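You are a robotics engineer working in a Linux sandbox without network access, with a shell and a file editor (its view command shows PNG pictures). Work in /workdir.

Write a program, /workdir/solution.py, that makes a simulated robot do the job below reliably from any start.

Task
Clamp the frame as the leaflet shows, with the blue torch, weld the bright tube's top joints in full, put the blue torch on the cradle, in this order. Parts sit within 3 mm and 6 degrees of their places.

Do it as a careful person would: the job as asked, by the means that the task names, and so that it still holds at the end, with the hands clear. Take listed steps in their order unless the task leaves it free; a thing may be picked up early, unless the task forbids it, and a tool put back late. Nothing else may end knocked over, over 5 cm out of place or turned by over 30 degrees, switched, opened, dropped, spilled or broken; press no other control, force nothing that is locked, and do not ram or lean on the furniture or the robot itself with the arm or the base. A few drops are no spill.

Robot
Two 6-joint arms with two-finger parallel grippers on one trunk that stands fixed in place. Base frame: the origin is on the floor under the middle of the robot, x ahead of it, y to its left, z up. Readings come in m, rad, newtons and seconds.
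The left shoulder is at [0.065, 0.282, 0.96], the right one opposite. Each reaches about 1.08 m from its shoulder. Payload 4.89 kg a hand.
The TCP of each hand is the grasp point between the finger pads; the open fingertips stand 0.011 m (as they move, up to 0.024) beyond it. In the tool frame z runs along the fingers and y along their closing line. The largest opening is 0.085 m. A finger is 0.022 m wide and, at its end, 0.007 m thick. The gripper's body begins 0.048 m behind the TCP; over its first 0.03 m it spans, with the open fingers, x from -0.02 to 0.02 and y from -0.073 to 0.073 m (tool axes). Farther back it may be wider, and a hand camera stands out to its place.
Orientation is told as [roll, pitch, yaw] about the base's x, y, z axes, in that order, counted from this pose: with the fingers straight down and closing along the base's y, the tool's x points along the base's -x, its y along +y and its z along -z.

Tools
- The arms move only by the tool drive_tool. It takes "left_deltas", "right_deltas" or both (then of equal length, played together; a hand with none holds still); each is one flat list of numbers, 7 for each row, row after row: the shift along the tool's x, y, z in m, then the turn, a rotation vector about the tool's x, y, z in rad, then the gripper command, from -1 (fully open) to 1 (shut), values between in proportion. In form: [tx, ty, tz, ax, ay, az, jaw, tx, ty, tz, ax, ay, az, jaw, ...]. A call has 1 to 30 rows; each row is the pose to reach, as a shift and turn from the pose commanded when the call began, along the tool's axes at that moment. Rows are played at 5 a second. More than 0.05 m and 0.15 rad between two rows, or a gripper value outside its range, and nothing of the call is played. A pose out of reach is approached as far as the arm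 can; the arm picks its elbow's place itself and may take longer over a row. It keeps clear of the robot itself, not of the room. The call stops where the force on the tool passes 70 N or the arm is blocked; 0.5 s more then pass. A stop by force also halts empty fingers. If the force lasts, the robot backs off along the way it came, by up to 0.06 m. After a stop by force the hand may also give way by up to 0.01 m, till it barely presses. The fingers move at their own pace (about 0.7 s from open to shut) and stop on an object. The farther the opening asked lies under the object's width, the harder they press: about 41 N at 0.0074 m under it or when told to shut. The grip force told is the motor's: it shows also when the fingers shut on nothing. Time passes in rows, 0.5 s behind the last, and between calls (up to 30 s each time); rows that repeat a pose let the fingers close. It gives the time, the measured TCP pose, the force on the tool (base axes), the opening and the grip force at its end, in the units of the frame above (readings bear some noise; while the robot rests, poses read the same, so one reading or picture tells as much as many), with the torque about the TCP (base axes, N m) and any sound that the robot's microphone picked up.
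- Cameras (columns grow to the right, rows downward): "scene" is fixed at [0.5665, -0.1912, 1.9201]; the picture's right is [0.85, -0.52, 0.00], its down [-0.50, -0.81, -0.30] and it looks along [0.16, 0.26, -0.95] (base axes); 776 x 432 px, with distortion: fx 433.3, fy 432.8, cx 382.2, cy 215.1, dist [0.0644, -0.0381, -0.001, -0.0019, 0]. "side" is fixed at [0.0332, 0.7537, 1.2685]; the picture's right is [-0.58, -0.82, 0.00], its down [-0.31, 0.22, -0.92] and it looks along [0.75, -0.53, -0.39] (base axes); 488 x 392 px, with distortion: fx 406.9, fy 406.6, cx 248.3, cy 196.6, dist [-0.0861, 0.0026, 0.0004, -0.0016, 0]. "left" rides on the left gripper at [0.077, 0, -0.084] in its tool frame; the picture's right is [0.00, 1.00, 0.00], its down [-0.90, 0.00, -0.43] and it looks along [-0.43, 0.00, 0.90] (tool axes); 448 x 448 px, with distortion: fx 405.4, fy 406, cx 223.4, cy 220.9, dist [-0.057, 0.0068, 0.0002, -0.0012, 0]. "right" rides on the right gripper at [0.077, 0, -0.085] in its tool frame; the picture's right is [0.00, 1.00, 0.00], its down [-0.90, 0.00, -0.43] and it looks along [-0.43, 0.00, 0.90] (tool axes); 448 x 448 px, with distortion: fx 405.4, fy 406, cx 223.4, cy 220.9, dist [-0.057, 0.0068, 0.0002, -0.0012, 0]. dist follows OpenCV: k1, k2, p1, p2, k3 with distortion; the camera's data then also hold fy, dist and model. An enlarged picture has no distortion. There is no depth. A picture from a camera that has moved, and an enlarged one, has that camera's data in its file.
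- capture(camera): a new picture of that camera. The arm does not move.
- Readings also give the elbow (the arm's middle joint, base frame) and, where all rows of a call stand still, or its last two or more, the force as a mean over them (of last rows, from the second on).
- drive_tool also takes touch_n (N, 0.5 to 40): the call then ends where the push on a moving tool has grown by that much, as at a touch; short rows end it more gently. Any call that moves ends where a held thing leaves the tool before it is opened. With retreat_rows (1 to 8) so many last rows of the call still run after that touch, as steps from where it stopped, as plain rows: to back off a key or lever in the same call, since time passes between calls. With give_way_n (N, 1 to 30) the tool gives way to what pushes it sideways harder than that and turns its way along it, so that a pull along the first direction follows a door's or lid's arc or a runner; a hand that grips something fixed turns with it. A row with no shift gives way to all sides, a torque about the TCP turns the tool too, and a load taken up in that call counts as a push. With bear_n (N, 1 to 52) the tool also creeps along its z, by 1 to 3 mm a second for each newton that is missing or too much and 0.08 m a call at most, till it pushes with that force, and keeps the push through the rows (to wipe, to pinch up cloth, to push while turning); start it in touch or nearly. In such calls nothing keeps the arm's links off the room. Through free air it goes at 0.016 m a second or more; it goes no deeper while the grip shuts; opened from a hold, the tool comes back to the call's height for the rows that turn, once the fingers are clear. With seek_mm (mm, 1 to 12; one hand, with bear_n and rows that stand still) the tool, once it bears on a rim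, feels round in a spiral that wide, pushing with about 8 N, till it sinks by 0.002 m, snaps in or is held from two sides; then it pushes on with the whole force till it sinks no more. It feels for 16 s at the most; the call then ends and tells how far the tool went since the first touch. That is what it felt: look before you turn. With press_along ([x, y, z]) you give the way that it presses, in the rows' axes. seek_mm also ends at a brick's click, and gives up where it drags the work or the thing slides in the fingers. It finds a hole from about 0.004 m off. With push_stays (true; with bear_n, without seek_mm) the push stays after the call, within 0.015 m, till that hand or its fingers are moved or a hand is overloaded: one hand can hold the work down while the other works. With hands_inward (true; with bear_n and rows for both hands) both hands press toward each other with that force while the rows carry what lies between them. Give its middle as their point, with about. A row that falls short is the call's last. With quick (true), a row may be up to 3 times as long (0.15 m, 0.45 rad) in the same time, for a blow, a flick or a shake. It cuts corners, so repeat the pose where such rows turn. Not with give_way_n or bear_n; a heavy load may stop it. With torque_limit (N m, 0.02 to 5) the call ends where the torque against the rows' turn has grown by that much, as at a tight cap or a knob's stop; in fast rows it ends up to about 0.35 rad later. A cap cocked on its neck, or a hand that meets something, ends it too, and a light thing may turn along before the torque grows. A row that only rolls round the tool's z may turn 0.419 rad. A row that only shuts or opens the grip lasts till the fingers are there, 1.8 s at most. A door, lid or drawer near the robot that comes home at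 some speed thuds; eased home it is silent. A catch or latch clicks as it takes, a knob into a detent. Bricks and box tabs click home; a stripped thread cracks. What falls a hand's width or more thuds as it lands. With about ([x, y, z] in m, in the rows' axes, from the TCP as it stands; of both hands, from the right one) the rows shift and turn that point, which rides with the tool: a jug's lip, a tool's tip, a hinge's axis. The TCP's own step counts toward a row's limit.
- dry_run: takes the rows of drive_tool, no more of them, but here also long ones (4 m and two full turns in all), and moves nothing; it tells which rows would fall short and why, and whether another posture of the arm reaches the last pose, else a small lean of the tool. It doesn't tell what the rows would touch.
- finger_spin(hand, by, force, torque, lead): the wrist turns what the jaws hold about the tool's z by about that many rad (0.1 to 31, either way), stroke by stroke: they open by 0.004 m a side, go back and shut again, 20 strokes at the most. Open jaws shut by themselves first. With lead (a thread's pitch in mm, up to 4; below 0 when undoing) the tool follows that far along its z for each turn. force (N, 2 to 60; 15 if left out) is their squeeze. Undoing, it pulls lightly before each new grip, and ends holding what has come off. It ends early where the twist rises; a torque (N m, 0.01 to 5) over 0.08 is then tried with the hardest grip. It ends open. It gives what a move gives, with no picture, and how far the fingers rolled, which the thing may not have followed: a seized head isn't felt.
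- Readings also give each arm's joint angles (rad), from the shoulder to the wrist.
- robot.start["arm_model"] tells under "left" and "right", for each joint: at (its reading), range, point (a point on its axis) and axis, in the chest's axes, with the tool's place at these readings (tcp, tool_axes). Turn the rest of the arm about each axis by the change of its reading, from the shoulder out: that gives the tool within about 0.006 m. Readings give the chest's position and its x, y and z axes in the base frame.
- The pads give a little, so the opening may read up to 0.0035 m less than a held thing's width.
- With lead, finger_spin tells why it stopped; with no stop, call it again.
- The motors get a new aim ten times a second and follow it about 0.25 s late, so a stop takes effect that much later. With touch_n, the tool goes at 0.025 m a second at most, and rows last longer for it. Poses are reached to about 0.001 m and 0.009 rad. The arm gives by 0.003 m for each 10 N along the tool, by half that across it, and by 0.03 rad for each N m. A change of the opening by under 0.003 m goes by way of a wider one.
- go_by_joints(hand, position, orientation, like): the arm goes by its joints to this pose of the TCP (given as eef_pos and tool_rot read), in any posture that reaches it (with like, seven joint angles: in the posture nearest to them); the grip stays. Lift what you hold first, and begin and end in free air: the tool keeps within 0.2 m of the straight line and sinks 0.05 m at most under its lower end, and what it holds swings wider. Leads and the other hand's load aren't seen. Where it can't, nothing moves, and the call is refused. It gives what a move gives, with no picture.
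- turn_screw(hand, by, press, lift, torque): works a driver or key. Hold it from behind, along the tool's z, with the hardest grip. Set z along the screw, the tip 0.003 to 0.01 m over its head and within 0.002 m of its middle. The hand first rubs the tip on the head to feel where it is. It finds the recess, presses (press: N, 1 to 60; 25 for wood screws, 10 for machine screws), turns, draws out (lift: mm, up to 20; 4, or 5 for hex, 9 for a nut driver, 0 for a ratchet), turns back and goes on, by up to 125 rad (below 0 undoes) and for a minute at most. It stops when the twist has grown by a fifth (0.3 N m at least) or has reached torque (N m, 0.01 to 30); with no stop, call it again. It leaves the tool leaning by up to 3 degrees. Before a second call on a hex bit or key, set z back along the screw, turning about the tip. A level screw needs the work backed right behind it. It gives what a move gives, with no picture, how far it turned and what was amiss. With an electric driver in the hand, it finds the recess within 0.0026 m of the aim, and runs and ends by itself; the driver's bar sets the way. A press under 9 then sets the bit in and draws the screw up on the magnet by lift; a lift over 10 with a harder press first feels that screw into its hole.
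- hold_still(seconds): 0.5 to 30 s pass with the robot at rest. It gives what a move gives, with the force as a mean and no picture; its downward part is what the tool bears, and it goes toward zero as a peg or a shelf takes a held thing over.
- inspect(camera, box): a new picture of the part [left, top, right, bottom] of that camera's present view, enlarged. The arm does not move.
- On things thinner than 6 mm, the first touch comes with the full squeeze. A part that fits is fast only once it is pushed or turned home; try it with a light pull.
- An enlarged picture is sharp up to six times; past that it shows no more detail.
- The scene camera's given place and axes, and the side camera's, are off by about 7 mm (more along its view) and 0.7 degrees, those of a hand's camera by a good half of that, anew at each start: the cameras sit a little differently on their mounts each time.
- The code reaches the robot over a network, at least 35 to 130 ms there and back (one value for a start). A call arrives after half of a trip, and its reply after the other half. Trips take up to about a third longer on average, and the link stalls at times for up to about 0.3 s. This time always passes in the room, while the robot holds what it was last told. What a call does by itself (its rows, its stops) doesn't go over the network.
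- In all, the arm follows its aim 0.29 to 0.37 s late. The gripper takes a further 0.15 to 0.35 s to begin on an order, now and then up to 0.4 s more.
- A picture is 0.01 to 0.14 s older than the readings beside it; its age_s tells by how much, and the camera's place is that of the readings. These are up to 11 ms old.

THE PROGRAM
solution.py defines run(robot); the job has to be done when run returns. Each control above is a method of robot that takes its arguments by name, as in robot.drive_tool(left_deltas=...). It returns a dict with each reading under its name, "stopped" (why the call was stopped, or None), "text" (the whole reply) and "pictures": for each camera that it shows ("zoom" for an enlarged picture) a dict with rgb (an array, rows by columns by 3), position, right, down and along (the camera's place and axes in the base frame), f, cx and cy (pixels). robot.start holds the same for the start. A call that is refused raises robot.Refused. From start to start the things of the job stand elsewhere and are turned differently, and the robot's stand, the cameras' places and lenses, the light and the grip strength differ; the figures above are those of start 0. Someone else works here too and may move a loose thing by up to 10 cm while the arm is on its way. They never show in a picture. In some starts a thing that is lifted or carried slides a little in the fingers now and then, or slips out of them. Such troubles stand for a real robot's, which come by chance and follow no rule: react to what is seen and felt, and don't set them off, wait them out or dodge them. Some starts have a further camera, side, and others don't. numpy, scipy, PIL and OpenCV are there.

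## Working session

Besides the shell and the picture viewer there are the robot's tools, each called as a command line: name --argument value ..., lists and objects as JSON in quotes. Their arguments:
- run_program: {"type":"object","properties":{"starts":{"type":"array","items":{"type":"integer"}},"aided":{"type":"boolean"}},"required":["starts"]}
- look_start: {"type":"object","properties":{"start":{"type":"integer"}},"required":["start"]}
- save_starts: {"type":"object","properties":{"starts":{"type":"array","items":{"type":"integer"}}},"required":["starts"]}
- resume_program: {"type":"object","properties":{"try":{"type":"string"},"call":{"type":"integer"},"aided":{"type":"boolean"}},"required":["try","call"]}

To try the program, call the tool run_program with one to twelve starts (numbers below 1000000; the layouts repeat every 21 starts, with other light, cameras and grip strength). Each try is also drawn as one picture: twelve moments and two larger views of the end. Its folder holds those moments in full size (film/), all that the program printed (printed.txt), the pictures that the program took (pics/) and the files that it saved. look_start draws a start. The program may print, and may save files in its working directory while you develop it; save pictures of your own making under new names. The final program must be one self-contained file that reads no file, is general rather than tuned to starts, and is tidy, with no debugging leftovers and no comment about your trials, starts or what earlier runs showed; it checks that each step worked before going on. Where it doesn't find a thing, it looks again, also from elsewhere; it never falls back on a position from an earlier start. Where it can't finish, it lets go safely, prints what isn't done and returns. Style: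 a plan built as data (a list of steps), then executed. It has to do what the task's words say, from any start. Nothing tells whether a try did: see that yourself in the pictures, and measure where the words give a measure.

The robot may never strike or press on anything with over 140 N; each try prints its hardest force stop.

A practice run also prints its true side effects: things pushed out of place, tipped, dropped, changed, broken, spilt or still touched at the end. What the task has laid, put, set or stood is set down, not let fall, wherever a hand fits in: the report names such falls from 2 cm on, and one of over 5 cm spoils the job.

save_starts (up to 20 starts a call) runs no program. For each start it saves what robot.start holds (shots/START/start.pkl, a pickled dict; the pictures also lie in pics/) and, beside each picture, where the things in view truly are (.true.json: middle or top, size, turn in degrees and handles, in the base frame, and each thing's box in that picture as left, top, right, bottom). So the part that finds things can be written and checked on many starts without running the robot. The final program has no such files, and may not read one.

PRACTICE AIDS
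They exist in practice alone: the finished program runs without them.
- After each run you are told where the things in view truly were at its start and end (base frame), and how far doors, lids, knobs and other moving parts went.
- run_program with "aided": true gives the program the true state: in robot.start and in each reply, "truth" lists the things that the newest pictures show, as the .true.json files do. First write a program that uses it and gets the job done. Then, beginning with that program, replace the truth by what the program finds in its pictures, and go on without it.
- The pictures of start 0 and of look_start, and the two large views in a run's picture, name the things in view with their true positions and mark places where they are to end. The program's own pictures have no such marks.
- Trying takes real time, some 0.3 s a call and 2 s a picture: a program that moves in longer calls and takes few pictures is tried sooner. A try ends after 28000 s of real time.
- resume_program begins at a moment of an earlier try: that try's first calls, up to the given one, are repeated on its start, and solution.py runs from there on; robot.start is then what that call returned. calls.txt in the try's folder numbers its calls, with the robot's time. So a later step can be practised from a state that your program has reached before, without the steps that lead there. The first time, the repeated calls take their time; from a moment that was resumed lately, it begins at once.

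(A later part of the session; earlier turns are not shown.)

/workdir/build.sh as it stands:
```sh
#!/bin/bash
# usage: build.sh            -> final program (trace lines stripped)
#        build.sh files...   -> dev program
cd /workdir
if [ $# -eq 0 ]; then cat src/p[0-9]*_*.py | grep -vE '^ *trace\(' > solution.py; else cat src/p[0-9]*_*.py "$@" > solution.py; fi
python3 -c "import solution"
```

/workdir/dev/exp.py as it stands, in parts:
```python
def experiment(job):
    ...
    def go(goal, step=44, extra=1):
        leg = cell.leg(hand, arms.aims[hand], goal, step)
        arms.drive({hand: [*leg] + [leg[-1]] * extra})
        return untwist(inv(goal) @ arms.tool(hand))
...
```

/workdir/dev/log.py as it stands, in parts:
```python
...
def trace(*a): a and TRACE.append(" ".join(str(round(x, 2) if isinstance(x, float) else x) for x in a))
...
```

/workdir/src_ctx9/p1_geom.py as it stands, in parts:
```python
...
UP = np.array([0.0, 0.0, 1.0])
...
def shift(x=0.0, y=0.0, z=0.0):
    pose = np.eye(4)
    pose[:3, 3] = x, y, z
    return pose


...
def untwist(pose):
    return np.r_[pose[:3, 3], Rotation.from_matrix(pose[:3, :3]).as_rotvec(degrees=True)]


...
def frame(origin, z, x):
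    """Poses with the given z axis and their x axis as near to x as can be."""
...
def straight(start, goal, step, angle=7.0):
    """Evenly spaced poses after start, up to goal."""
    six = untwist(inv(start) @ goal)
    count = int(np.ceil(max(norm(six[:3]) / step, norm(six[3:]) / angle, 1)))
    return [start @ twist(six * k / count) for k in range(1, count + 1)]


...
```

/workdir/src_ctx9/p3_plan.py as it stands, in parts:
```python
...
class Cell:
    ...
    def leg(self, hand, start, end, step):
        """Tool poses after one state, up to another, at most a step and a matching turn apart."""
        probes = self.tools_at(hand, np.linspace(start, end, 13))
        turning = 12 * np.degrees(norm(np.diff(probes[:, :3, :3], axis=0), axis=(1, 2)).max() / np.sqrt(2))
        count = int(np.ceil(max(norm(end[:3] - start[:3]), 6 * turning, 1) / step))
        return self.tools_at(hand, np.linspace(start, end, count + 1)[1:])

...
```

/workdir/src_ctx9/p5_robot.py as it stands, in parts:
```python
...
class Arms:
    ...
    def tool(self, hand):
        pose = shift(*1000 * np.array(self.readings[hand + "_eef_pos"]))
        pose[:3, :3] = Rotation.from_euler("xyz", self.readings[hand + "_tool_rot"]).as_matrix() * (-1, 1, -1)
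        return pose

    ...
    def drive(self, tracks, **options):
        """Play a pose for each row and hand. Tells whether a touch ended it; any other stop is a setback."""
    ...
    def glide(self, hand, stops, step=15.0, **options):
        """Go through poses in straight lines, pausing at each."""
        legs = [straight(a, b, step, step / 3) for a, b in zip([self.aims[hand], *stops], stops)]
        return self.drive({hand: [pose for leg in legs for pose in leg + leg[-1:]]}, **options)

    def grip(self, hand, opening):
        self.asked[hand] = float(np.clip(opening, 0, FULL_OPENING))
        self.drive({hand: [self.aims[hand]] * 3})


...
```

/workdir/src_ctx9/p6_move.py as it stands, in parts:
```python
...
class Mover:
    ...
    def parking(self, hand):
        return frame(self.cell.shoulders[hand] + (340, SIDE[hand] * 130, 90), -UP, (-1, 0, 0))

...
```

```bash
cd /workdir; cat runs/033_start63/trace.txt; sed -n 1,260p src/p3_plan.py
```

```text
Traceback (most recent call last):
  File "solution.py", line 2298, in run
    if "experiment" in globals(): experiment(job)
                                  ~~~~~~~~~~^^^^^
  File "solution.py", line 2324, in experiment
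    job.arms.drive({"left": cell.leg("left", arms.aims["left"], job.parking("left"), 44)})
                            ~~~~~~~~^^^^^^^^^^^^^^^^^^^^^^^^^^^^^^^^^^^^^^^^^^^^^^^^^^^^
  File "solution.py", line 540, in leg
    probes = self.tools_at(hand, np.linspace(start, end, 13))
  File "solution.py", line 528, in tools_at
    return frame(places, fingers, np.cos(roll) * neutral + np.sin(roll) * cross(fingers, neutral))
                                  ~~~~~~~~~~~~~^~~~~~~~~
ValueError: operands could not be broadcast together with shapes (13,4,0) (13,4,3) 



# ---------------------------------------------------------------------------------------- planning

REACH, ROLL_LIMIT, MAX_LEAN = 810.0, 172.0, 62.0
WITHIN_REACH = shift(850, 0, 770)       # about where work on the table stands; the search for it begins there


class Posture:
    """Where an arm's joints stand for tool poses, with the elbow up."""

    def __init__(self, hand, shoulder, tools):
        self.side, self.shoulder, self.fingers = SIDE[hand], shoulder, tools[..., :3, 2]
        self.wrist = tools[..., :3, 3] - 242 * self.fingers
        out = self.wrist - shoulder
        offset = np.arcsin(134 / np.maximum(norm(out[..., :2], axis=-1), 135))
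        heading = np.arctan2(out[..., 1], out[..., 0]) + self.side * offset
        self.across = np.stack([-np.sin(heading), np.cos(heading), 0 * heading], axis=-1)
        self.neutral = unit(cross(self.across, self.fingers))
        self.knuckle = self.wrist + 100 * self.neutral
        self.forearm_end = self.knuckle + self.side * 134 * self.across
        self.stretch = norm(self.forearm_end - shoulder, axis=-1)
        self.roll = np.degrees(np.arctan2(-(self.neutral * tools[..., :3, 1]).sum(-1),
                                          (self.neutral * tools[..., :3, 0]).sum(-1)))

    def possible(self, spare=0.0):
        folded = self.side * (self.fingers * self.across).sum(-1)
        return ((self.stretch < REACH - spare) & (self.stretch > 280) & (np.abs(self.roll) < ROLL_LIMIT - spare / 2)
                & (folded > -0.93) & (folded < 0.79 - spare / 500))

    def boxes(self):
        length = np.minimum(self.stretch, 816)[..., None]
        way = unit(self.forearm_end - self.shoulder)
        along = (425 ** 2 - 392 ** 2 + length ** 2) / (2 * length)
        elbow = self.shoulder + along * way + np.sqrt(425 ** 2 - along ** 2) * cross(way, self.across)
        inner = -self.side * 138 * self.across
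        return np.stack([rod(self.shoulder + inner, elbow + inner, 60, 60), rod(elbow, self.forearm_end, 50, 50),
                         rod(self.forearm_end, self.knuckle, 43, 25), rod(self.knuckle, self.wrist, 43, 25),
                         rod(self.forearm_end, self.knuckle, 27, 55), rod(self.knuckle, self.wrist, 27, 55)], axis=-3)


@dataclass(eq=False)
class Part:
    kind: Kind
    pose: np.ndarray
    doubt: float = 0.0

    @property
    def centre(self):
        return apply(self.pose, self.kind.shape.middle)

    def boxes(self):
        return self.pose @ grown(self.kind.boxes, self.doubt)

    def corners(self):
        return apply(self.pose @ grown(self.kind.outer, -2), CORNERS)


@dataclass
class Transfer:
    """One hand's way of taking a part from where it lies to a target."""
    cost: float
    hand: str
    grasp: np.ndarray
    width: float
    opening: float
    lying: np.ndarray
    source: np.ndarray
    target: np.ndarray
    final: bool = True


class Cell:
    """What is known of the work place, and the planning of moves in it."""

    def __init__(self, shoulders):
        self.shoulders = shoulders
        self.bench = WITHIN_REACH       # till the plate is found
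        self.leaflet = np.zeros((0, 4, 4))
        self.levers = {1: LEVER_OPEN, -1: LEVER_OPEN}
        self.loose, self.fitted = [], []
        self.cradle = None
        self.tube_offset = 0.0      # along the bench's y

    def posture(self, hand, tools):
        return Posture(hand, self.shoulders[hand], np.asarray(tools))

    def clamps(self):
        return self.bench @ np.concatenate([clamp_boxes(side, lean) for side, lean in self.levers.items()])

    def cradle_boxes(self):
        return CRADLE[:0] if self.cradle is None else self.cradle @ CRADLE

    def obstacles(self, but=None):
        boxes = [self.bench @ np.array([TABLE, PLATE, RACK, *FITTINGS, *BACKDROP, *TORCH_LEAD]), self.clamps(),
                 self.leaflet, self.cradle_boxes()]
        return np.concatenate(boxes + [part.boxes() for part in self.loose + self.fitted if part is not but])

    def room(self, hand, tools, boxes, obstacles, spare=0.0):
        """Clearance of boxes that ride on the tool, and of the arm; minus infinity where out of reach."""
        tools = np.asarray(tools)
        room = np.full(len(tools), -np.inf)
        reached = self.posture(hand, tools).possible(spare)
        if reached.any():
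            room[reached] = np.minimum(clearance(tools[reached, None] @ boxes, obstacles),
                                       clearance(self.posture(hand, tools[reached]).boxes(), obstacles))
        return room

    # Free moves. A state is a position, the fingers' direction and the wrist's roll.

    def state(self, hand, tool):
        return np.r_[tool[:3, 3], tool[:3, 2], self.posture(hand, tool).roll]

    def tools_at(self, hand, states):
        places, fingers, roll = states[..., :3], unit(states[..., 3:6]), np.radians(states[..., 6:])
        neutral = self.posture(hand, frame(places, fingers, (1, 0.01, 0.02))).neutral
        return frame(places, fingers, np.cos(roll) * neutral + np.sin(roll) * cross(fingers, neutral))

    def pulled_in(self, hand, states):
        """The states, moved toward the shoulder till they are within reach."""
        states = states.copy()
        for _ in range(2):
            beyond = np.maximum(self.posture(hand, self.tools_at(hand, states)).stretch - REACH + 5, 0)
            states[..., :2] += 1.1 * beyond[..., None] * unit(self.shoulders[hand][:2] - states[..., :2])
        return states

    def leg(self, hand, start, end, step):
        """Tool poses after one state, up to another, at most a step and a matching turn apart."""
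        probes = self.tools_at(hand, np.linspace(start, end, 13))
        turning = 12 * np.degrees(norm(np.diff(probes[:, :3, :3], axis=0), axis=(1, 2)).max() / np.sqrt(2))
        count = int(np.ceil(max(norm(end[:3] - start[:3]), 6 * turning, 1) / step))
        return self.tools_at(hand, np.linspace(start, end, count + 1)[1:])

    def route(self, hand, start, goal, boxes, obstacles, load=None):
        """States along a free way between two tool poses, or None. A load is kept low and over the table."""
        first, last = self.state(hand, start), self.state(hand, goal)
        ends = self.room(hand, [start, goal], boxes, obstacles, -5)
        if ends[1] < 0:
            return None
        swerves = [(0, 0)] + [(r * np.cos(a), r * np.sin(a)) for r in (70, 150) for a in np.arange(8) * np.pi / 4]
        ways = [np.linspace(first, last, 5)]
        for rise, swerve, bend in itertools.product((0, 30, 60, 100, 150, 220), swerves, (0.5, 0.0, 1.0)):
            way = np.array([first, first, first + bend * (last - first), last, last])
            way[2, :2] = (first + last)[:2] / 2 + swerve
            way[1:4, 2] = max(first[2], last[2]) + rise
            ways.append(way)
        ways = np.array(ways)
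        ways[1:, 1:4] = self.pulled_in(hand, ways[1:, 1:4])
        effort = norm(np.diff(ways[..., :3], axis=1), axis=2).sum(1) + (load is not None) * 2 * ways[..., 2].max(1)
        ways = ways[np.argsort(effort.round(), kind="stable")]

        def free(tools, margin):
            flat = tools.reshape(-1, 4, 4)
            good = self.room(hand, flat, boxes, obstacles, -5) >= np.min(
                [np.minimum(max(room, 1) - 1.5 + np.maximum(norm(flat[:, :3, 3] - end[:3], axis=1) - 40, 0) / 4, margin)
                 for room, end in zip(ends, (first, last))], axis=0)
            if load is not None:
                depth = (inv(self.bench) @ np.array([start, *flat]) @ load)[:, 0, 3]
                good &= depth[1:] > min(TABLE_FRONT + 30, depth[0] - 2)
            return good.reshape(tools.shape[:-2])

        for margin, some in itertools.product((12, 4), np.split(ways, [4, 24, 64, 128, 216])):
            for leg, share in itertools.product((3, 0, 1, 2), ((1.0, 0.5), (0.25, 0.75))):
                probes = some[:, leg, None] + np.array(share)[:, None] * np.diff(some, axis=1)[:, leg, None]
                some = some[free(self.tools_at(hand, probes), margin).all(1)] if len(some) else some
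            for way in some:
                bends = norm(np.diff(way, 2, axis=0), axis=1) > 1e-6
                way = way[np.r_[True, bends & (norm(np.diff(way[:-1], axis=0), axis=1) > 1e-6), True]]
                if all(free(self.leg(hand, a, b, 14), margin).all() for a, b in zip(way, way[1:])):
                    return way
        return None

    def way_out(self, hand, tool, boxes, obstacles, or_stay=False):
        """Tool poses that lead in straight lines to a place with room around and above it, or None."""
        back = -tool[:3, 2]
        ways = [[0 * UP]] * or_stay + [[length * way] for length in (45, 80, 130) for way in (UP, back, unit(back + UP))]
        for length, angle in itertools.product((45, 90, 140), np.radians(np.arange(0, 360, 30))):
            aside = length * np.array([np.cos(angle), np.sin(angle), 0])
            ways += [[aside, aside + 45 * UP], [aside]]
        needed = min(4, self.room(hand, [tool], boxes, obstacles, -5)[0] - 0.3)
        ends = np.array([shift(*way[-1]) @ tool for way in ways])
        rooms = self.room(hand, ends, boxes, obstacles)
        for wanted in (12, 6):
            for way, end in itertools.compress(zip(ways, ends), rooms > wanted):
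                stops = [tool] + [shift(*offset) @ tool for offset in way if offset.any()]
                poses = [pose for a, b in zip(stops, stops[1:]) for pose in straight(a, b, 6)]
                state = self.state(hand, end)
                column = self.leg(hand, state, self.pulled_in(hand, state + (0, 0, 150, 0, 0, 0, 0)), 14)
                if (self.room(hand, [end, *poses], boxes, obstacles, -5).min() >= needed
                        and self.room(hand, column, boxes, obstacles, -5).min() > wanted - 1):
                    return stops[1:]
        return None

    # Grasps.

    def ease(self, hand, tools):
        """The cost of tool poses by lean and stretch; infinite where they, or a place above, are out of reach."""
        lean = np.degrees(np.arccos(np.clip(-tools[..., 2, 2], -1, 1)))
        above = self.posture(hand, shift(z=HOVER) @ tools)
        reached = above.possible(4) & self.posture(hand, tools).possible(4) & (lean <= MAX_LEAN)
        return np.where(reached, (lean / 40) ** 2 + np.maximum(above.stretch - REACH + 45, 0) / 50, np.inf)

    def grasp_costs(self, hand, part, pose, plays, among=True):
        """For each of the kind's grasps with the part at a pose: its cost, and the opening that has room."""
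        kind, obstacles = part.kind, self.obstacles(but=part)
        tools = pose @ kind.grasps
        ease = np.where(among, self.ease(hand, tools), np.inf)
        costs, openings = np.full(len(tools), np.inf), np.zeros(len(tools))
        for width, (rank, play) in itertools.product(np.unique(kind.widths), enumerate(plays)):
            tried = np.nonzero((kind.widths == width) & (ease + 0.8 * rank < costs))[0]
            wide = width + min(play, width + 5)
            room = self.room(hand, tools[tried], hand_boxes(width, wide), obstacles)
            total = np.where(room > 1.2, ease[tried] + 0.3 * np.maximum(4 - room, 0) + 0.8 * rank, np.inf)
            openings[tried] = np.where(total < costs[tried], wide, openings[tried])
            costs[tried] = np.minimum(total, costs[tried])
        return costs, openings

    def transfers(self, part, pose, targets, skews):
        """All ways to take a part from a pose to one of the targets, the best first."""
        kind, found = part.kind, []
        for hand, target in itertools.product(HANDS, targets):
            place = kind.costs + self.grasp_costs(hand, part, target, [RELEASE_PLAY])[0]
            for skew in skews:
                source, costs = kind.rocked(pose, skew), place + kind.skew_costs(skew)
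                pick, openings = self.grasp_costs(hand, part, source, PICK_PLAYS[:1 if skew else 3], np.isfinite(costs))
                rolls = self.posture(hand, np.array([source, target])[:, None] @ kind.grasps).roll
                costs += pick + np.abs(rolls[1] - rolls[0]) / 400
                found += [Transfer(costs[k], hand, kind.grasps[k], kind.widths[k], openings[k], pose, source, target)
                          for k in np.nonzero(np.isfinite(costs))[0]]
        return sorted(found, key=lambda transfer: transfer.cost)

    def pick_ways(self, part, transfer):
        """The way in to a grasp and the way out with the part, or None; out of a tight slot it comes straight up."""
        obstacles, tool = self.obstacles(but=part), transfer.source @ transfer.grasp
        held = np.concatenate([hand_boxes(transfer.width), inv(transfer.grasp) @ part.kind.boxes])
        around = np.concatenate([obstacles, transfer.lying @ part.kind.boxes])
        lifts = np.array([shift(z=times * part.kind.entry) @ tool for times in range(4)])
        rooms = self.room(transfer.hand, lifts, held, obstacles[1:])
        lifted = next((lifts[k] for k in (1, 2, 3) if rooms[k] > 0.5 and rooms[:k].min() > rooms[0] - 0.5), None)
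        if lifted is None or self.room(transfer.hand, [tool], hand_boxes(transfer.opening), around)[0] < 1:
            return None
        way_in = self.way_out(transfer.hand, tool, hand_boxes(transfer.opening), around)
        way_out = way_in and self.way_out(transfer.hand, lifted, held, obstacles)
        return way_out and (way_in[::-1], [lifted] + way_out)

    def place_way(self, hand, tool, held, obstacles, least):
        """The way in to the hover over a place where a held part is to be put, or None."""
        above = shift(z=HOVER) @ tool
        fingers = self.room(hand, straight(above, tool, 6), held[:HAND_BOXES], obstacles, -3).min()
        if fingers < least or self.room(hand, [above], held, obstacles, -3)[0] < least:
            return None
        way = self.way_out(hand, above, held, obstacles, or_stay=True)
        return None if way is None else way[::-1] + [above]

    def feasible(self, part, transfer):
        hand, obstacles, tool = transfer.hand, self.obstacles(but=part), transfer.target @ transfer.grasp
        held = np.concatenate([hand_boxes(transfer.width), inv(transfer.grasp) @ part.kind.boxes])
        way_in = self.place_way(hand, tool, held, obstacles, 1.2)
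        ways = way_in and self.pick_ways(part, transfer)
        return bool(ways) and self.route(hand, ways[1][-1], way_in[0], held, obstacles, inv(transfer.grasp)) is not None
```

```bash
cd /workdir; python3 - <<'EOF'
s=open('dev/exp.py').read()
s=s.replace('cell.leg(hand, arms.aims[hand], goal, step)','straight(arms.aims[hand], goal, step)').replace('cell.leg("left", arms.aims["left"], job.parking("left"), 44)','straight(arms.aims["left"], job.parking("left"), 44)')
open('dev/exp.py','w').write(s)
EOF
./build.sh dev/log.py dev/main.py dev/exp.py
```

```text
(no output)
```

run_program --starts '[63]' --aided true

```text
start 63: the program ran to its end; ended at 211 s after 81 calls; force stops 0; side effects: none; picture: runs/034_start63/film.png
truly, at the start (base frame, m): yellow nest middle [0.671, 0.374, 0.756], turned -94.0 degrees; yellow nest middle [0.637, 0.136, 0.754], turned 10.0 degrees; yellow nest middle [0.684, 0.306, 0.756], turned -89.0 degrees; yellow nest middle [0.771, -0.178, 0.756], turned -105.0 degrees; dark beam middle [0.833, 0.452, 0.752], turned 153.0 degrees; dark beam middle [0.915, 0.582, 0.752], turned -172.0 degrees; bright tube middle [0.677, 0.494, 0.752], turned 114.0 degrees; blue torch middle [0.925, -0.259, 0.806], turned -90.0 degrees; cradle top [0.925, -0.27, 0.813], turned -90.0 degrees; right fixture clamp arm middle [0.817, -0.018, 0.861], turned to 80.0 degrees (shut -2.0, open 82.0); right fixture clamp lever middle [0.817, -0.113, 0.833], turned to 60.0 degrees (shut 0.0, open 60.0); left fixture clamp arm middle [0.817, 0.218, 0.861], turned to 80.0 degrees (shut -2.0, open 82.0); left fixture clamp lever middle [0.817, 0.313, 0.833], turned to 60.0 degrees (shut 0.0, open 60.0); blue torch trigger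 middle [0.925, -0.24, 0.853], slid to -0.0 (shut 0.0, open 0.005)
truly, at the end (base frame, m): yellow nest middle [0.671, 0.374, 0.756], turned -94.0 degrees; yellow nest middle [0.637, 0.136, 0.754], turned 10.0 degrees; yellow nest middle [0.684, 0.306, 0.756], turned -89.0 degrees; yellow nest middle [0.771, -0.178, 0.756], turned -105.0 degrees; dark beam middle [0.833, 0.452, 0.752], turned 153.0 degrees; dark beam middle [0.915, 0.582, 0.752], turned -172.0 degrees; bright tube middle [0.677, 0.494, 0.752], turned 114.0 degrees; blue torch middle [0.925, -0.259, 0.806], turned -90.0 degrees; cradle top [0.925, -0.27, 0.813], turned -90.0 degrees
truly, parts that move: right fixture clamp arm turns from -2 (shut) to 82 (open) degrees: 80 at the start, 80 to 80 on the way, 80 at the end; right fixture clamp lever turns from 0 (shut) to 60 (open) degrees: 60 at the start, 60 to 60 on the way, 60 at the end; left fixture clamp arm turns from -2 (shut) to 82 (open) degrees: 80 at the start, 80 to 80 on the way, 80 at the end; left fixture clamp lever turns from 0 (shut) to 60 (open) degrees: 60 at the start, 60 to 60 on the way, 60 at the end; blue torch trigger slides from 0 (shut) to 5 (open) mm: -0 at the start, -0 to -0 on the way, -0 at the end
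```

```bash
cd /workdir; cat runs/034_start63/trace.txt
```

```text
-- turn+shift
0 [ 0.47  0.54 -0.55  0.17  0.02  0.11] [ 1.    0.5  -1.3  -0.23 -0.11 -0.11]
1 [-1.87 -1.02  1.75 -0.28  0.02  0.01] [ 0.7  -0.5  -2.5  -0.17 -0.17  0.11]
2 [-1.84 -0.63 -0.36 -0.06 -0.1   0.11] [ 3.2   0.3  -1.9   0.11 -0.17 -0.23]
3 [ 0.08 -1.09  1.4   0.05 -0.1   0.11] [ 0.4   1.1   1.2  -0.17 -0.    0.11]
4 [ 1.54 -2.13 -1.16 -0.22  0.02  0.01] [-1.8   0.1   1.8  -0.29 -0.29 -0.  ]
5 [ 0.04  0.63  0.31 -0.17  0.19  0.01] [-1.8   1.4  -2.2   0.06  0.    0.11]
-- shift
0 [ 0.6  -1.5   2.7   0.17  0.11 -0.  ] [ 5.1   0.3   1.4   0.06 -0.11  0.11]
1 [ 2.2  -2.1  -1.8   0.17  0.11 -0.  ] [0.8  0.6  0.2  0.06 0.   0.  ]
2 [ 2.3   0.4   0.7   0.17  0.11 -0.  ] [-1.    1.1   0.7   0.06  0.    0.  ]
3 [-0.6  -2.2  -1.1   0.17  0.11 -0.  ] [1.6  0.   1.2  0.06 0.   0.  ]
4 [-0.8   1.6  -0.1   0.17  0.    0.  ] [-0.6  -0.5   1.1   0.06  0.    0.11]
5 [ 0.7   2.5  -2.8   0.17  0.11 -0.  ] [-0.9   2.7   0.7   0.06  0.    0.  ]
-- turn
0 [ 0.1   0.3  -0.8   0.29  0.    0.13] [-0.4   0.3  -0.8   0.23  0.    0.  ]
1 [ 0.    0.6  -0.2   0.17  0.11  0.01] [-0.1 -0.6 -0.3  0.   0.   0. ]
2 [ 0.3   0.6   0.1   0.23 -0.   -0.16] [-0.6   0.4   0.    0.11  0.    0.11]
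3 [ 0.3   0.1   0.9   0.23 -0.11 -0.1 ] [ 0.5   0.8  -0.5   0.11 -0.11  0.  ]
4 [ 0.5  -0.4   0.3  -0.    0.11  0.07] [-0.1  -0.1   0.6  -0.11 -0.    0.17]
5 [-0.3   1.    0.5  -0.    0.11  0.18] [ 0.8   0.7   0.2  -0.17 -0.    0.11]
-- turn+shift, rest
0 [-0.41 -0.95  0.41  0.   -0.1   0.01] [ 2.2  -0.7   0.1   0.    0.   -0.11]
1 [-1.39 -0.28 -1.78  0.08  0.02  0.17] [-0.3  -0.1   1.4  -0.11  0.   -0.11]
2 [-0.2   4.63 -3.22  0.12  0.02  0.01] [-1.9   0.1   1.2  -0.11 -0.    0.11]
3 [ 0.32 -0.91  0.29 -0.    0.08  0.11] [-1.9   0.5   2.9   0.    0.   -0.11]
4 [-0.1  -0.31 -0.06 -0.17  0.02  0.01] [ 0.9   0.2   0.4   0.11 -0.11 -0.11]
5 [ 0.82  0.66 -2.15  0.19 -0.04  0.17] [-1.6   2.6   3.1  -0.11  0.   -0.06]
-- still
0 [-1.6   2.6   3.1  -0.11  0.   -0.06]
1 [-1.6   2.6   3.1  -0.11  0.   -0.06]
2 [-1.6   2.6   3.1  -0.11  0.   -0.06]
3 [-1.6   2.6   3.1  -0.11  0.   -0.06]
-- other hand moves
0 [-1.5   2.6   3.1  -0.11  0.   -0.06]
1 [-1.5   2.6   3.1  -0.11  0.   -0.06]
2 [-1.6   2.6   3.1  -0.11  0.   -0.06]
3 [-1.6   2.6   3.1  -0.11  0.   -0.06]
```

```bash
cd /workdir; cat > dev/exp.py <<'EOF'

def experiment(job):
    arms = job.arms
    def follow(hand, aim):
        if aim is None: trace("STOP"); arms.aims[hand] = arms.tool(hand)
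        else: arms.aims[hand] = aim
    arms._follow = follow
    hand = "right"; cell = job.cell
    P = job.parking(hand)
    def go(goal, step=44, extra=1):
        leg = straight(arms.aims[hand], goal, step)
        arms.drive({hand: [*leg] + [leg[-1]] * extra})
        return untwist(inv(goal) @ arms.tool(hand))
    job.arms.drive({"left": straight(arms.aims["left"], job.parking("left"), 44)})
    go(P)
    for L in (0.3, 1, 3, 10, 30, 100, 300):
        R = np.array([go(shift(L * (k % 2 == 0)) @ P, step=min(44, max(L / 3, 0.1))) for k in range(10)])
        trace("L", L, "mean", R.mean(0), "sd", R.std(0))
        if L < 2: trace(R)
    trace("-- there and back in one call")
    R = []
    for k in range(8):
        out = straight(P, shift(300) @ P, 44); back = straight(shift(300) @ P, P, 44)
        arms.drive({hand: out + back + [P]}); R.append(untwist(inv(P) @ arms.tool(hand)))
    trace(np.array(R))
    trace("-- slow long")
    R = np.array([go(shift(280 * (k % 2 == 0)) @ P, step=10) for k in range(8)]); trace(R)
    trace("-- re-anchoring")
    T = frame((560, 560, 800), -UP, (-1, 0, 0))
    arms.grip("left", 0)
    arms.glide("left", [shift(z=100) @ T, T], 30)
    for k in range(4):
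        for _ in range(6):
            go(shift(350, 100) @ P); e = go(P)
            if norm(e[:3]) > 3: break
        trace("before", e)
        touched = arms.glide("left", [shift(z=-70) @ T], 5, touch_n=4)
        trace("touched", touched, untwist(inv(P) @ arms.tool(hand)), arms.tool("left")[:3, 3])
        arms.glide("left", [shift(z=-20) @ T])
        for _ in range(2): go(shift(5) @ P); trace("after", go(P))
        arms.aims[hand] = arms.aims[hand]
EOF
./build.sh dev/log.py dev/main.py dev/exp.py
```

```text
(no output)
```

run_program --starts '[63]' --aided true

```text
start 63: the program ran to its end; ended at 298 s after 132 calls; force stops 0; side effects: none; picture: runs/035_start63/film.png
truly, at the start (base frame, m): yellow nest middle [0.671, 0.374, 0.756], turned -94.0 degrees; yellow nest middle [0.637, 0.136, 0.754], turned 10.0 degrees; yellow nest middle [0.684, 0.306, 0.756], turned -89.0 degrees; yellow nest middle [0.771, -0.178, 0.756], turned -105.0 degrees; dark beam middle [0.833, 0.452, 0.752], turned 153.0 degrees; dark beam middle [0.915, 0.582, 0.752], turned -172.0 degrees; bright tube middle [0.677, 0.494, 0.752], turned 114.0 degrees; blue torch middle [0.925, -0.259, 0.806], turned -90.0 degrees; cradle top [0.925, -0.27, 0.813], turned -90.0 degrees; right fixture clamp arm middle [0.817, -0.018, 0.861], turned to 80.0 degrees (shut -2.0, open 82.0); right fixture clamp lever middle [0.817, -0.113, 0.833], turned to 60.0 degrees (shut 0.0, open 60.0); left fixture clamp arm middle [0.817, 0.218, 0.861], turned to 80.0 degrees (shut -2.0, open 82.0); left fixture clamp lever middle [0.817, 0.313, 0.833], turned to 60.0 degrees (shut 0.0, open 60.0); blue torch trigger middle [0.925, -0.24, 0.853], slid to -0.0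 (shut 0.0, open 0.005)
truly, at the end (base frame, m): yellow nest middle [0.671, 0.374, 0.756], turned -94.0 degrees; yellow nest middle [0.637, 0.136, 0.754], turned 10.0 degrees; yellow nest middle [0.684, 0.306, 0.756], turned -89.0 degrees; yellow nest middle [0.771, -0.178, 0.756], turned -105.0 degrees; dark beam middle [0.833, 0.452, 0.752], turned 153.0 degrees; dark beam middle [0.915, 0.582, 0.752], turned -172.0 degrees; bright tube middle [0.677, 0.494, 0.752], turned 114.0 degrees; blue torch middle [0.925, -0.259, 0.806], turned -90.0 degrees; cradle top [0.925, -0.27, 0.813], turned -90.0 degrees; left fixture clamp lever middle [0.817, 0.313, 0.833], turned to 60.0 degrees (shut 0.0, open 60.0); left fixture clamp arm middle [0.817, 0.218, 0.861], turned to 80.0 degrees (shut -2.0, open 82.0)
truly, parts that move: right fixture clamp arm turns from -2 (shut) to 82 (open) degrees: 80 at the start, 80 to 80 on the way, 80 at the end; right fixture clamp lever turns from 0 (shut) to 60 (open) degrees: 60 at the start, 60 to 60 on the way, 60 at the end; left fixture clamp arm turns from -2 (shut) to 82 (open) degrees: 80 at the start, 80 to 80 on the way, 80 at the end; left fixture clamp lever turns from 0 (shut) to 60 (open) degrees: 60 at the start, 60 to 60 on the way, 60 at the end; blue torch trigger slides from 0 (shut) to 5 (open) mm: -0 at the start, -0 to -0 on the way, -0 at the end
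```

```bash
cd /workdir; cat runs/035_start63/trace.txt
```

```text
L 0.3 mean [-0.26  0.14  0.49  0.    0.    0.  ] sd [0.24 0.52 0.54 0.   0.   0.  ]
[[-0.4 -0.5 -0.2  0.   0.   0. ]
 [-0.7 -0.4  1.   0.   0.   0. ]
 [-0.4 -0.3  0.9  0.   0.   0. ]
 [ 0.2  0.1  0.   0.   0.   0. ]
 [ 0.   0.9  1.   0.   0.   0. ]
 [-0.4  0.9  1.1  0.   0.   0. ]
 [-0.2  0.4  1.1  0.   0.   0. ]
 [-0.4  0.4  0.   0.   0.   0. ]
 [-0.1  0.4  0.   0.   0.   0. ]
 [-0.2 -0.5  0.   0.   0.   0. ]]
L 1 mean [0.47 0.07 0.22 0.   0.   0.  ] sd [0.51 0.42 0.47 0.   0.   0.  ]
[[ 0.5  0.5 -0.1  0.   0.   0. ]
 [ 0.8  0.2 -0.2  0.   0.   0. ]
 [-0.4  0.2  0.1  0.   0.   0. ]
 [ 1.   0.4  0.9  0.   0.   0. ]
 [ 0.7  0.5  0.2  0.   0.   0. ]
 [ 0.2 -0.2  1.1  0.   0.   0. ]
 [-0.3  0.2  0.7  0.   0.   0. ]
 [ 0.3 -0.1 -0.2  0.   0.   0. ]
 [ 1.3  0.  -0.1  0.   0.   0. ]
 [ 0.6 -1.  -0.2  0.   0.   0. ]]
L 3 mean [ 0.06  0.22 -0.18  0.    0.    0.  ] sd [0.55 0.49 0.29 0.   0.   0.  ]
L 10 mean [ 0.5  -0.11 -0.1   0.    0.    0.  ] sd [0.46 0.47 0.49 0.   0.   0.  ]
L 30 mean [0.11 0.19 0.47 0.   0.   0.  ] sd [0.72 0.9  0.57 0.   0.   0.  ]
L 100 mean [-0.89  2.32  0.77  0.    0.03  0.  ] sd [1.6  1.19 0.91 0.   0.09 0.  ]
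L 300 mean [-0.59  1.64 -0.01  0.    0.    0.  ] sd [2.04 2.39 1.72 0.   0.11 0.  ]
-- there and back in one call
[[-2.6  -0.3   0.6   0.   -0.11  0.  ]
 [-0.8   0.9   0.7   0.   -0.11  0.  ]
 [-1.4  -1.9  -0.3   0.   -0.11  0.  ]
 [ 0.7   1.3   0.7   0.   -0.11  0.  ]
 [ 0.4  -0.3   0.1   0.   -0.11  0.  ]
 [-3.8   1.2   0.4   0.   -0.11  0.  ]
 [-0.5   0.9   1.7   0.   -0.11  0.  ]
 [-1.1  -3.2   2.1   0.   -0.11  0.  ]]
-- slow long
[[ 0.6   0.3   1.1   0.    0.    0.  ]
 [ 0.3  -1.1  -1.1   0.    0.    0.  ]
 [ 0.8   1.8  -0.3   0.    0.11  0.  ]
 [ 0.3  -0.5   0.    0.    0.    0.  ]
 [-0.1   0.9   0.4   0.    0.    0.  ]
 [ 1.    1.    0.8   0.    0.    0.  ]
 [ 0.    0.3   1.    0.    0.    0.  ]
 [-0.5  -0.7   1.8   0.    0.    0.  ]]
-- re-anchoring
before [ 0.4   3.4   1.3   0.   -0.11  0.  ]
touched False [0.2 3.4 1.2 0.  0.  0. ] [559.  559.7 729. ]
after [ 0.8  1.1 -0.4  0.   0.   0. ]
after [-0.2  0.   0.5  0.   0.   0. ]
before [-1.8  -1.5   3.5  -0.11  0.    0.  ]
touched False [-2.  -1.6  3.2  0.   0.   0. ] [560.6 560.3 729.9]
after [-1.1 -1.   1.3  0.   0.   0. ]
after [-0.6 -0.8  1.5  0.   0.   0. ]
before [-3.2  2.1  0.8  0.   0.   0. ]
touched False [-3.   2.2  0.8  0.   0.   0. ] [559.6 559.  731.1]
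after [-2.2  1.3 -0.3  0.   0.   0. ]
after [-0.9  0.6 -1.1  0.   0.   0. ]
before [-2.1  -0.1  -2.4  -0.11  0.    0.  ]
touched False [-1.9  0.  -2.4  0.   0.   0. ] [560.1 560.1 730.5]
after [-1.4 -0.4 -0.7  0.   0.   0. ]
after [-0.2 -0.7  0.4  0.   0.   0. ]
```

```bash
cd /workdir; python3 - <<'EOF'
s=open('dev/exp.py').read()
a=s.index("    for L in (0.3"); b=s.index('    trace("-- re-anchoring")')
s=s[:a]+s[b:]
s=s.replace("(560, 560, 800)","(640, 30, 810)").replace("for _ in range(2): go(shift(5) @ P); trace(\"after\", go(P))","for _ in range(3): go(shift(5) @ P, 1); trace(\"after\", go(P, 1))\n        trace('  left', untwist(inv(shift(z=-20) @ T) @ arms.tool('left')))").replace("shift(z=-70) @ T","shift(z=-75) @ T")
s+='''
    trace("-- decay")
    for step in (1, 4):
      for rows in (2, 4, 8):
        R = []
        for k in range(8):
            goal = shift(300 * (k % 2 == 0)) @ P; pre = shift(z=step * rows) @ goal
            arms.drive({hand: straight(arms.aims[hand], pre, 44) + straight(pre, goal, step + 0.01) + [goal]}); R.append(untwist(inv(goal) @ arms.tool(hand))[:3])
        R = np.array(R); trace(step, rows, R.mean(0), R.std(0))
'''
open('dev/exp.py','w').write(s)
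EOF
./build.sh dev/log.py dev/main.py dev/exp.py
```

```text
(no output)
```

run_program --starts '[63]' --aided true

```text
start 63: the program ran to its end; ended at 257 s after 94 calls; force stops 0; side effects: none; picture: runs/036_start63/film.png
truly, at the start (base frame, m): yellow nest middle [0.671, 0.374, 0.756], turned -94.0 degrees; yellow nest middle [0.637, 0.136, 0.754], turned 10.0 degrees; yellow nest middle [0.684, 0.306, 0.756], turned -89.0 degrees; yellow nest middle [0.771, -0.178, 0.756], turned -105.0 degrees; dark beam middle [0.833, 0.452, 0.752], turned 153.0 degrees; dark beam middle [0.915, 0.582, 0.752], turned -172.0 degrees; bright tube middle [0.677, 0.494, 0.752], turned 114.0 degrees; blue torch middle [0.925, -0.259, 0.806], turned -90.0 degrees; cradle top [0.925, -0.27, 0.813], turned -90.0 degrees; right fixture clamp arm middle [0.817, -0.018, 0.861], turned to 80.0 degrees (shut -2.0, open 82.0); right fixture clamp lever middle [0.817, -0.113, 0.833], turned to 60.0 degrees (shut 0.0, open 60.0); left fixture clamp arm middle [0.817, 0.218, 0.861], turned to 80.0 degrees (shut -2.0, open 82.0); left fixture clamp lever middle [0.817, 0.313, 0.833], turned to 60.0 degrees (shut 0.0, open 60.0); blue torch trigger middle [0.925, -0.24, 0.853], slid to -0.0 (shut 0.0, open 0.005)
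truly, at the end (base frame, m): yellow nest middle [0.671, 0.374, 0.756], turned -94.0 degrees; yellow nest middle [0.637, 0.136, 0.754], turned 10.0 degrees; yellow nest middle [0.684, 0.306, 0.756], turned -89.0 degrees; yellow nest middle [0.771, -0.178, 0.756], turned -105.0 degrees; dark beam middle [0.833, 0.452, 0.752], turned 153.0 degrees; dark beam middle [0.915, 0.582, 0.752], turned -172.0 degrees; bright tube middle [0.677, 0.494, 0.752], turned 114.0 degrees; blue torch middle [0.925, -0.259, 0.806], turned -90.0 degrees; cradle top [0.925, -0.27, 0.813], turned -90.0 degrees; right fixture clamp arm middle [0.817, -0.018, 0.861], turned to 80.0 degrees (shut -2.0, open 82.0); right fixture clamp lever middle [0.817, -0.113, 0.833], turned to 60.0 degrees (shut 0.0, open 60.0); left fixture clamp arm middle [0.817, 0.218, 0.861], turned to 80.0 degrees (shut -2.0, open 82.0); left fixture clamp lever middle [0.817, 0.313, 0.833], turned to 60.0 degrees (shut 0.0, open 60.0); blue torch trigger middle [0.925, -0.24, 0.853], slid to -0.0 (shut 0.0, open 0.005)
truly, parts that move: right fixture clamp arm turns from -2 (shut) to 82 (open) degrees: 80 at the start, 80 to 80 on the way, 80 at the end; right fixture clamp lever turns from 0 (shut) to 60 (open) degrees: 60 at the start, 60 to 60 on the way, 60 at the end; left fixture clamp arm turns from -2 (shut) to 82 (open) degrees: 80 at the start, 80 to 80 on the way, 80 at the end; left fixture clamp lever turns from 0 (shut) to 60 (open) degrees: 60 at the start, 60 to 60 on the way, 60 at the end; blue torch trigger slides from 0 (shut) to 5 (open) mm: -0 at the start, -0 to -0 on the way, -0 at the end
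```

```bash
cd /workdir; cat runs/036_start63/trace.txt
```

```text
-- re-anchoring
before [-1.    1.6   4.4  -0.11  0.    0.  ]
STOP
touched True [-0.3  0.7  4.5  0.   0.   0. ] [640.7  29.9 763.7]
after [-0.4  0.5  4.3  0.   0.   0. ]
after [-0.8  1.1  4.7  0.   0.   0. ]
after [0.  1.  4.6 0.  0.  0. ]
  left [-1.   0.1 -0.6  0.   0.   0. ]
before [ 1.6   1.2   5.    0.   -0.11  0.  ]
STOP
touched True [2.  0.5 5.2 0.  0.  0. ] [639.4  31.2 763.9]
after [2.4 0.8 4.9 0.  0.  0. ]
after [1.8 0.8 5.2 0.  0.  0. ]
after [1.4 0.5 4.8 0.  0.  0. ]
  left [-0.5 -0.5  0.1  0.   0.   0. ]
before [ 5.6   0.    4.9  -0.11 -0.11 -0.  ]
STOP
touched True [5.2 0.1 4.8 0.  0.  0. ] [640.5  29.6 764.1]
after [ 5.3 -0.2  4.5  0.   0.   0. ]
after [ 6.5 -0.3  4.9  0.   0.   0. ]
after [ 4.8 -0.1  3.9  0.   0.   0. ]
  left [-0.5  1.8  0.1  0.   0.   0. ]
before [ 3.3   1.2   3.8   0.   -0.11  0.  ]
STOP
touched True [3.  1.1 3.8 0.  0.  0. ] [640.2  27.7 763.9]
after [ 4.  -0.1  3.6  0.   0.   0. ]
after [3.3 1.4 3.9 0.  0.  0. ]
after [3.2 1.4 4.  0.  0.  0. ]
  left [ 0.5  2.2 -1.2  0.   0.   0. ]
-- decay
1 2 [3.62 1.83 3.58] [0.83 0.86 0.73]
1 4 [3.05 1.69 3.64] [0.49 0.62 0.87]
1 8 [2.84 1.4  3.81] [0.35 0.53 0.73]
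4 2 [2.48 1.42 4.3 ] [0.64 0.99 0.92]
4 4 [3.16 0.85 4.11] [0.57 0.58 0.54]
4 8 [2.89 0.78 3.79] [0.6  0.79 0.89]
```

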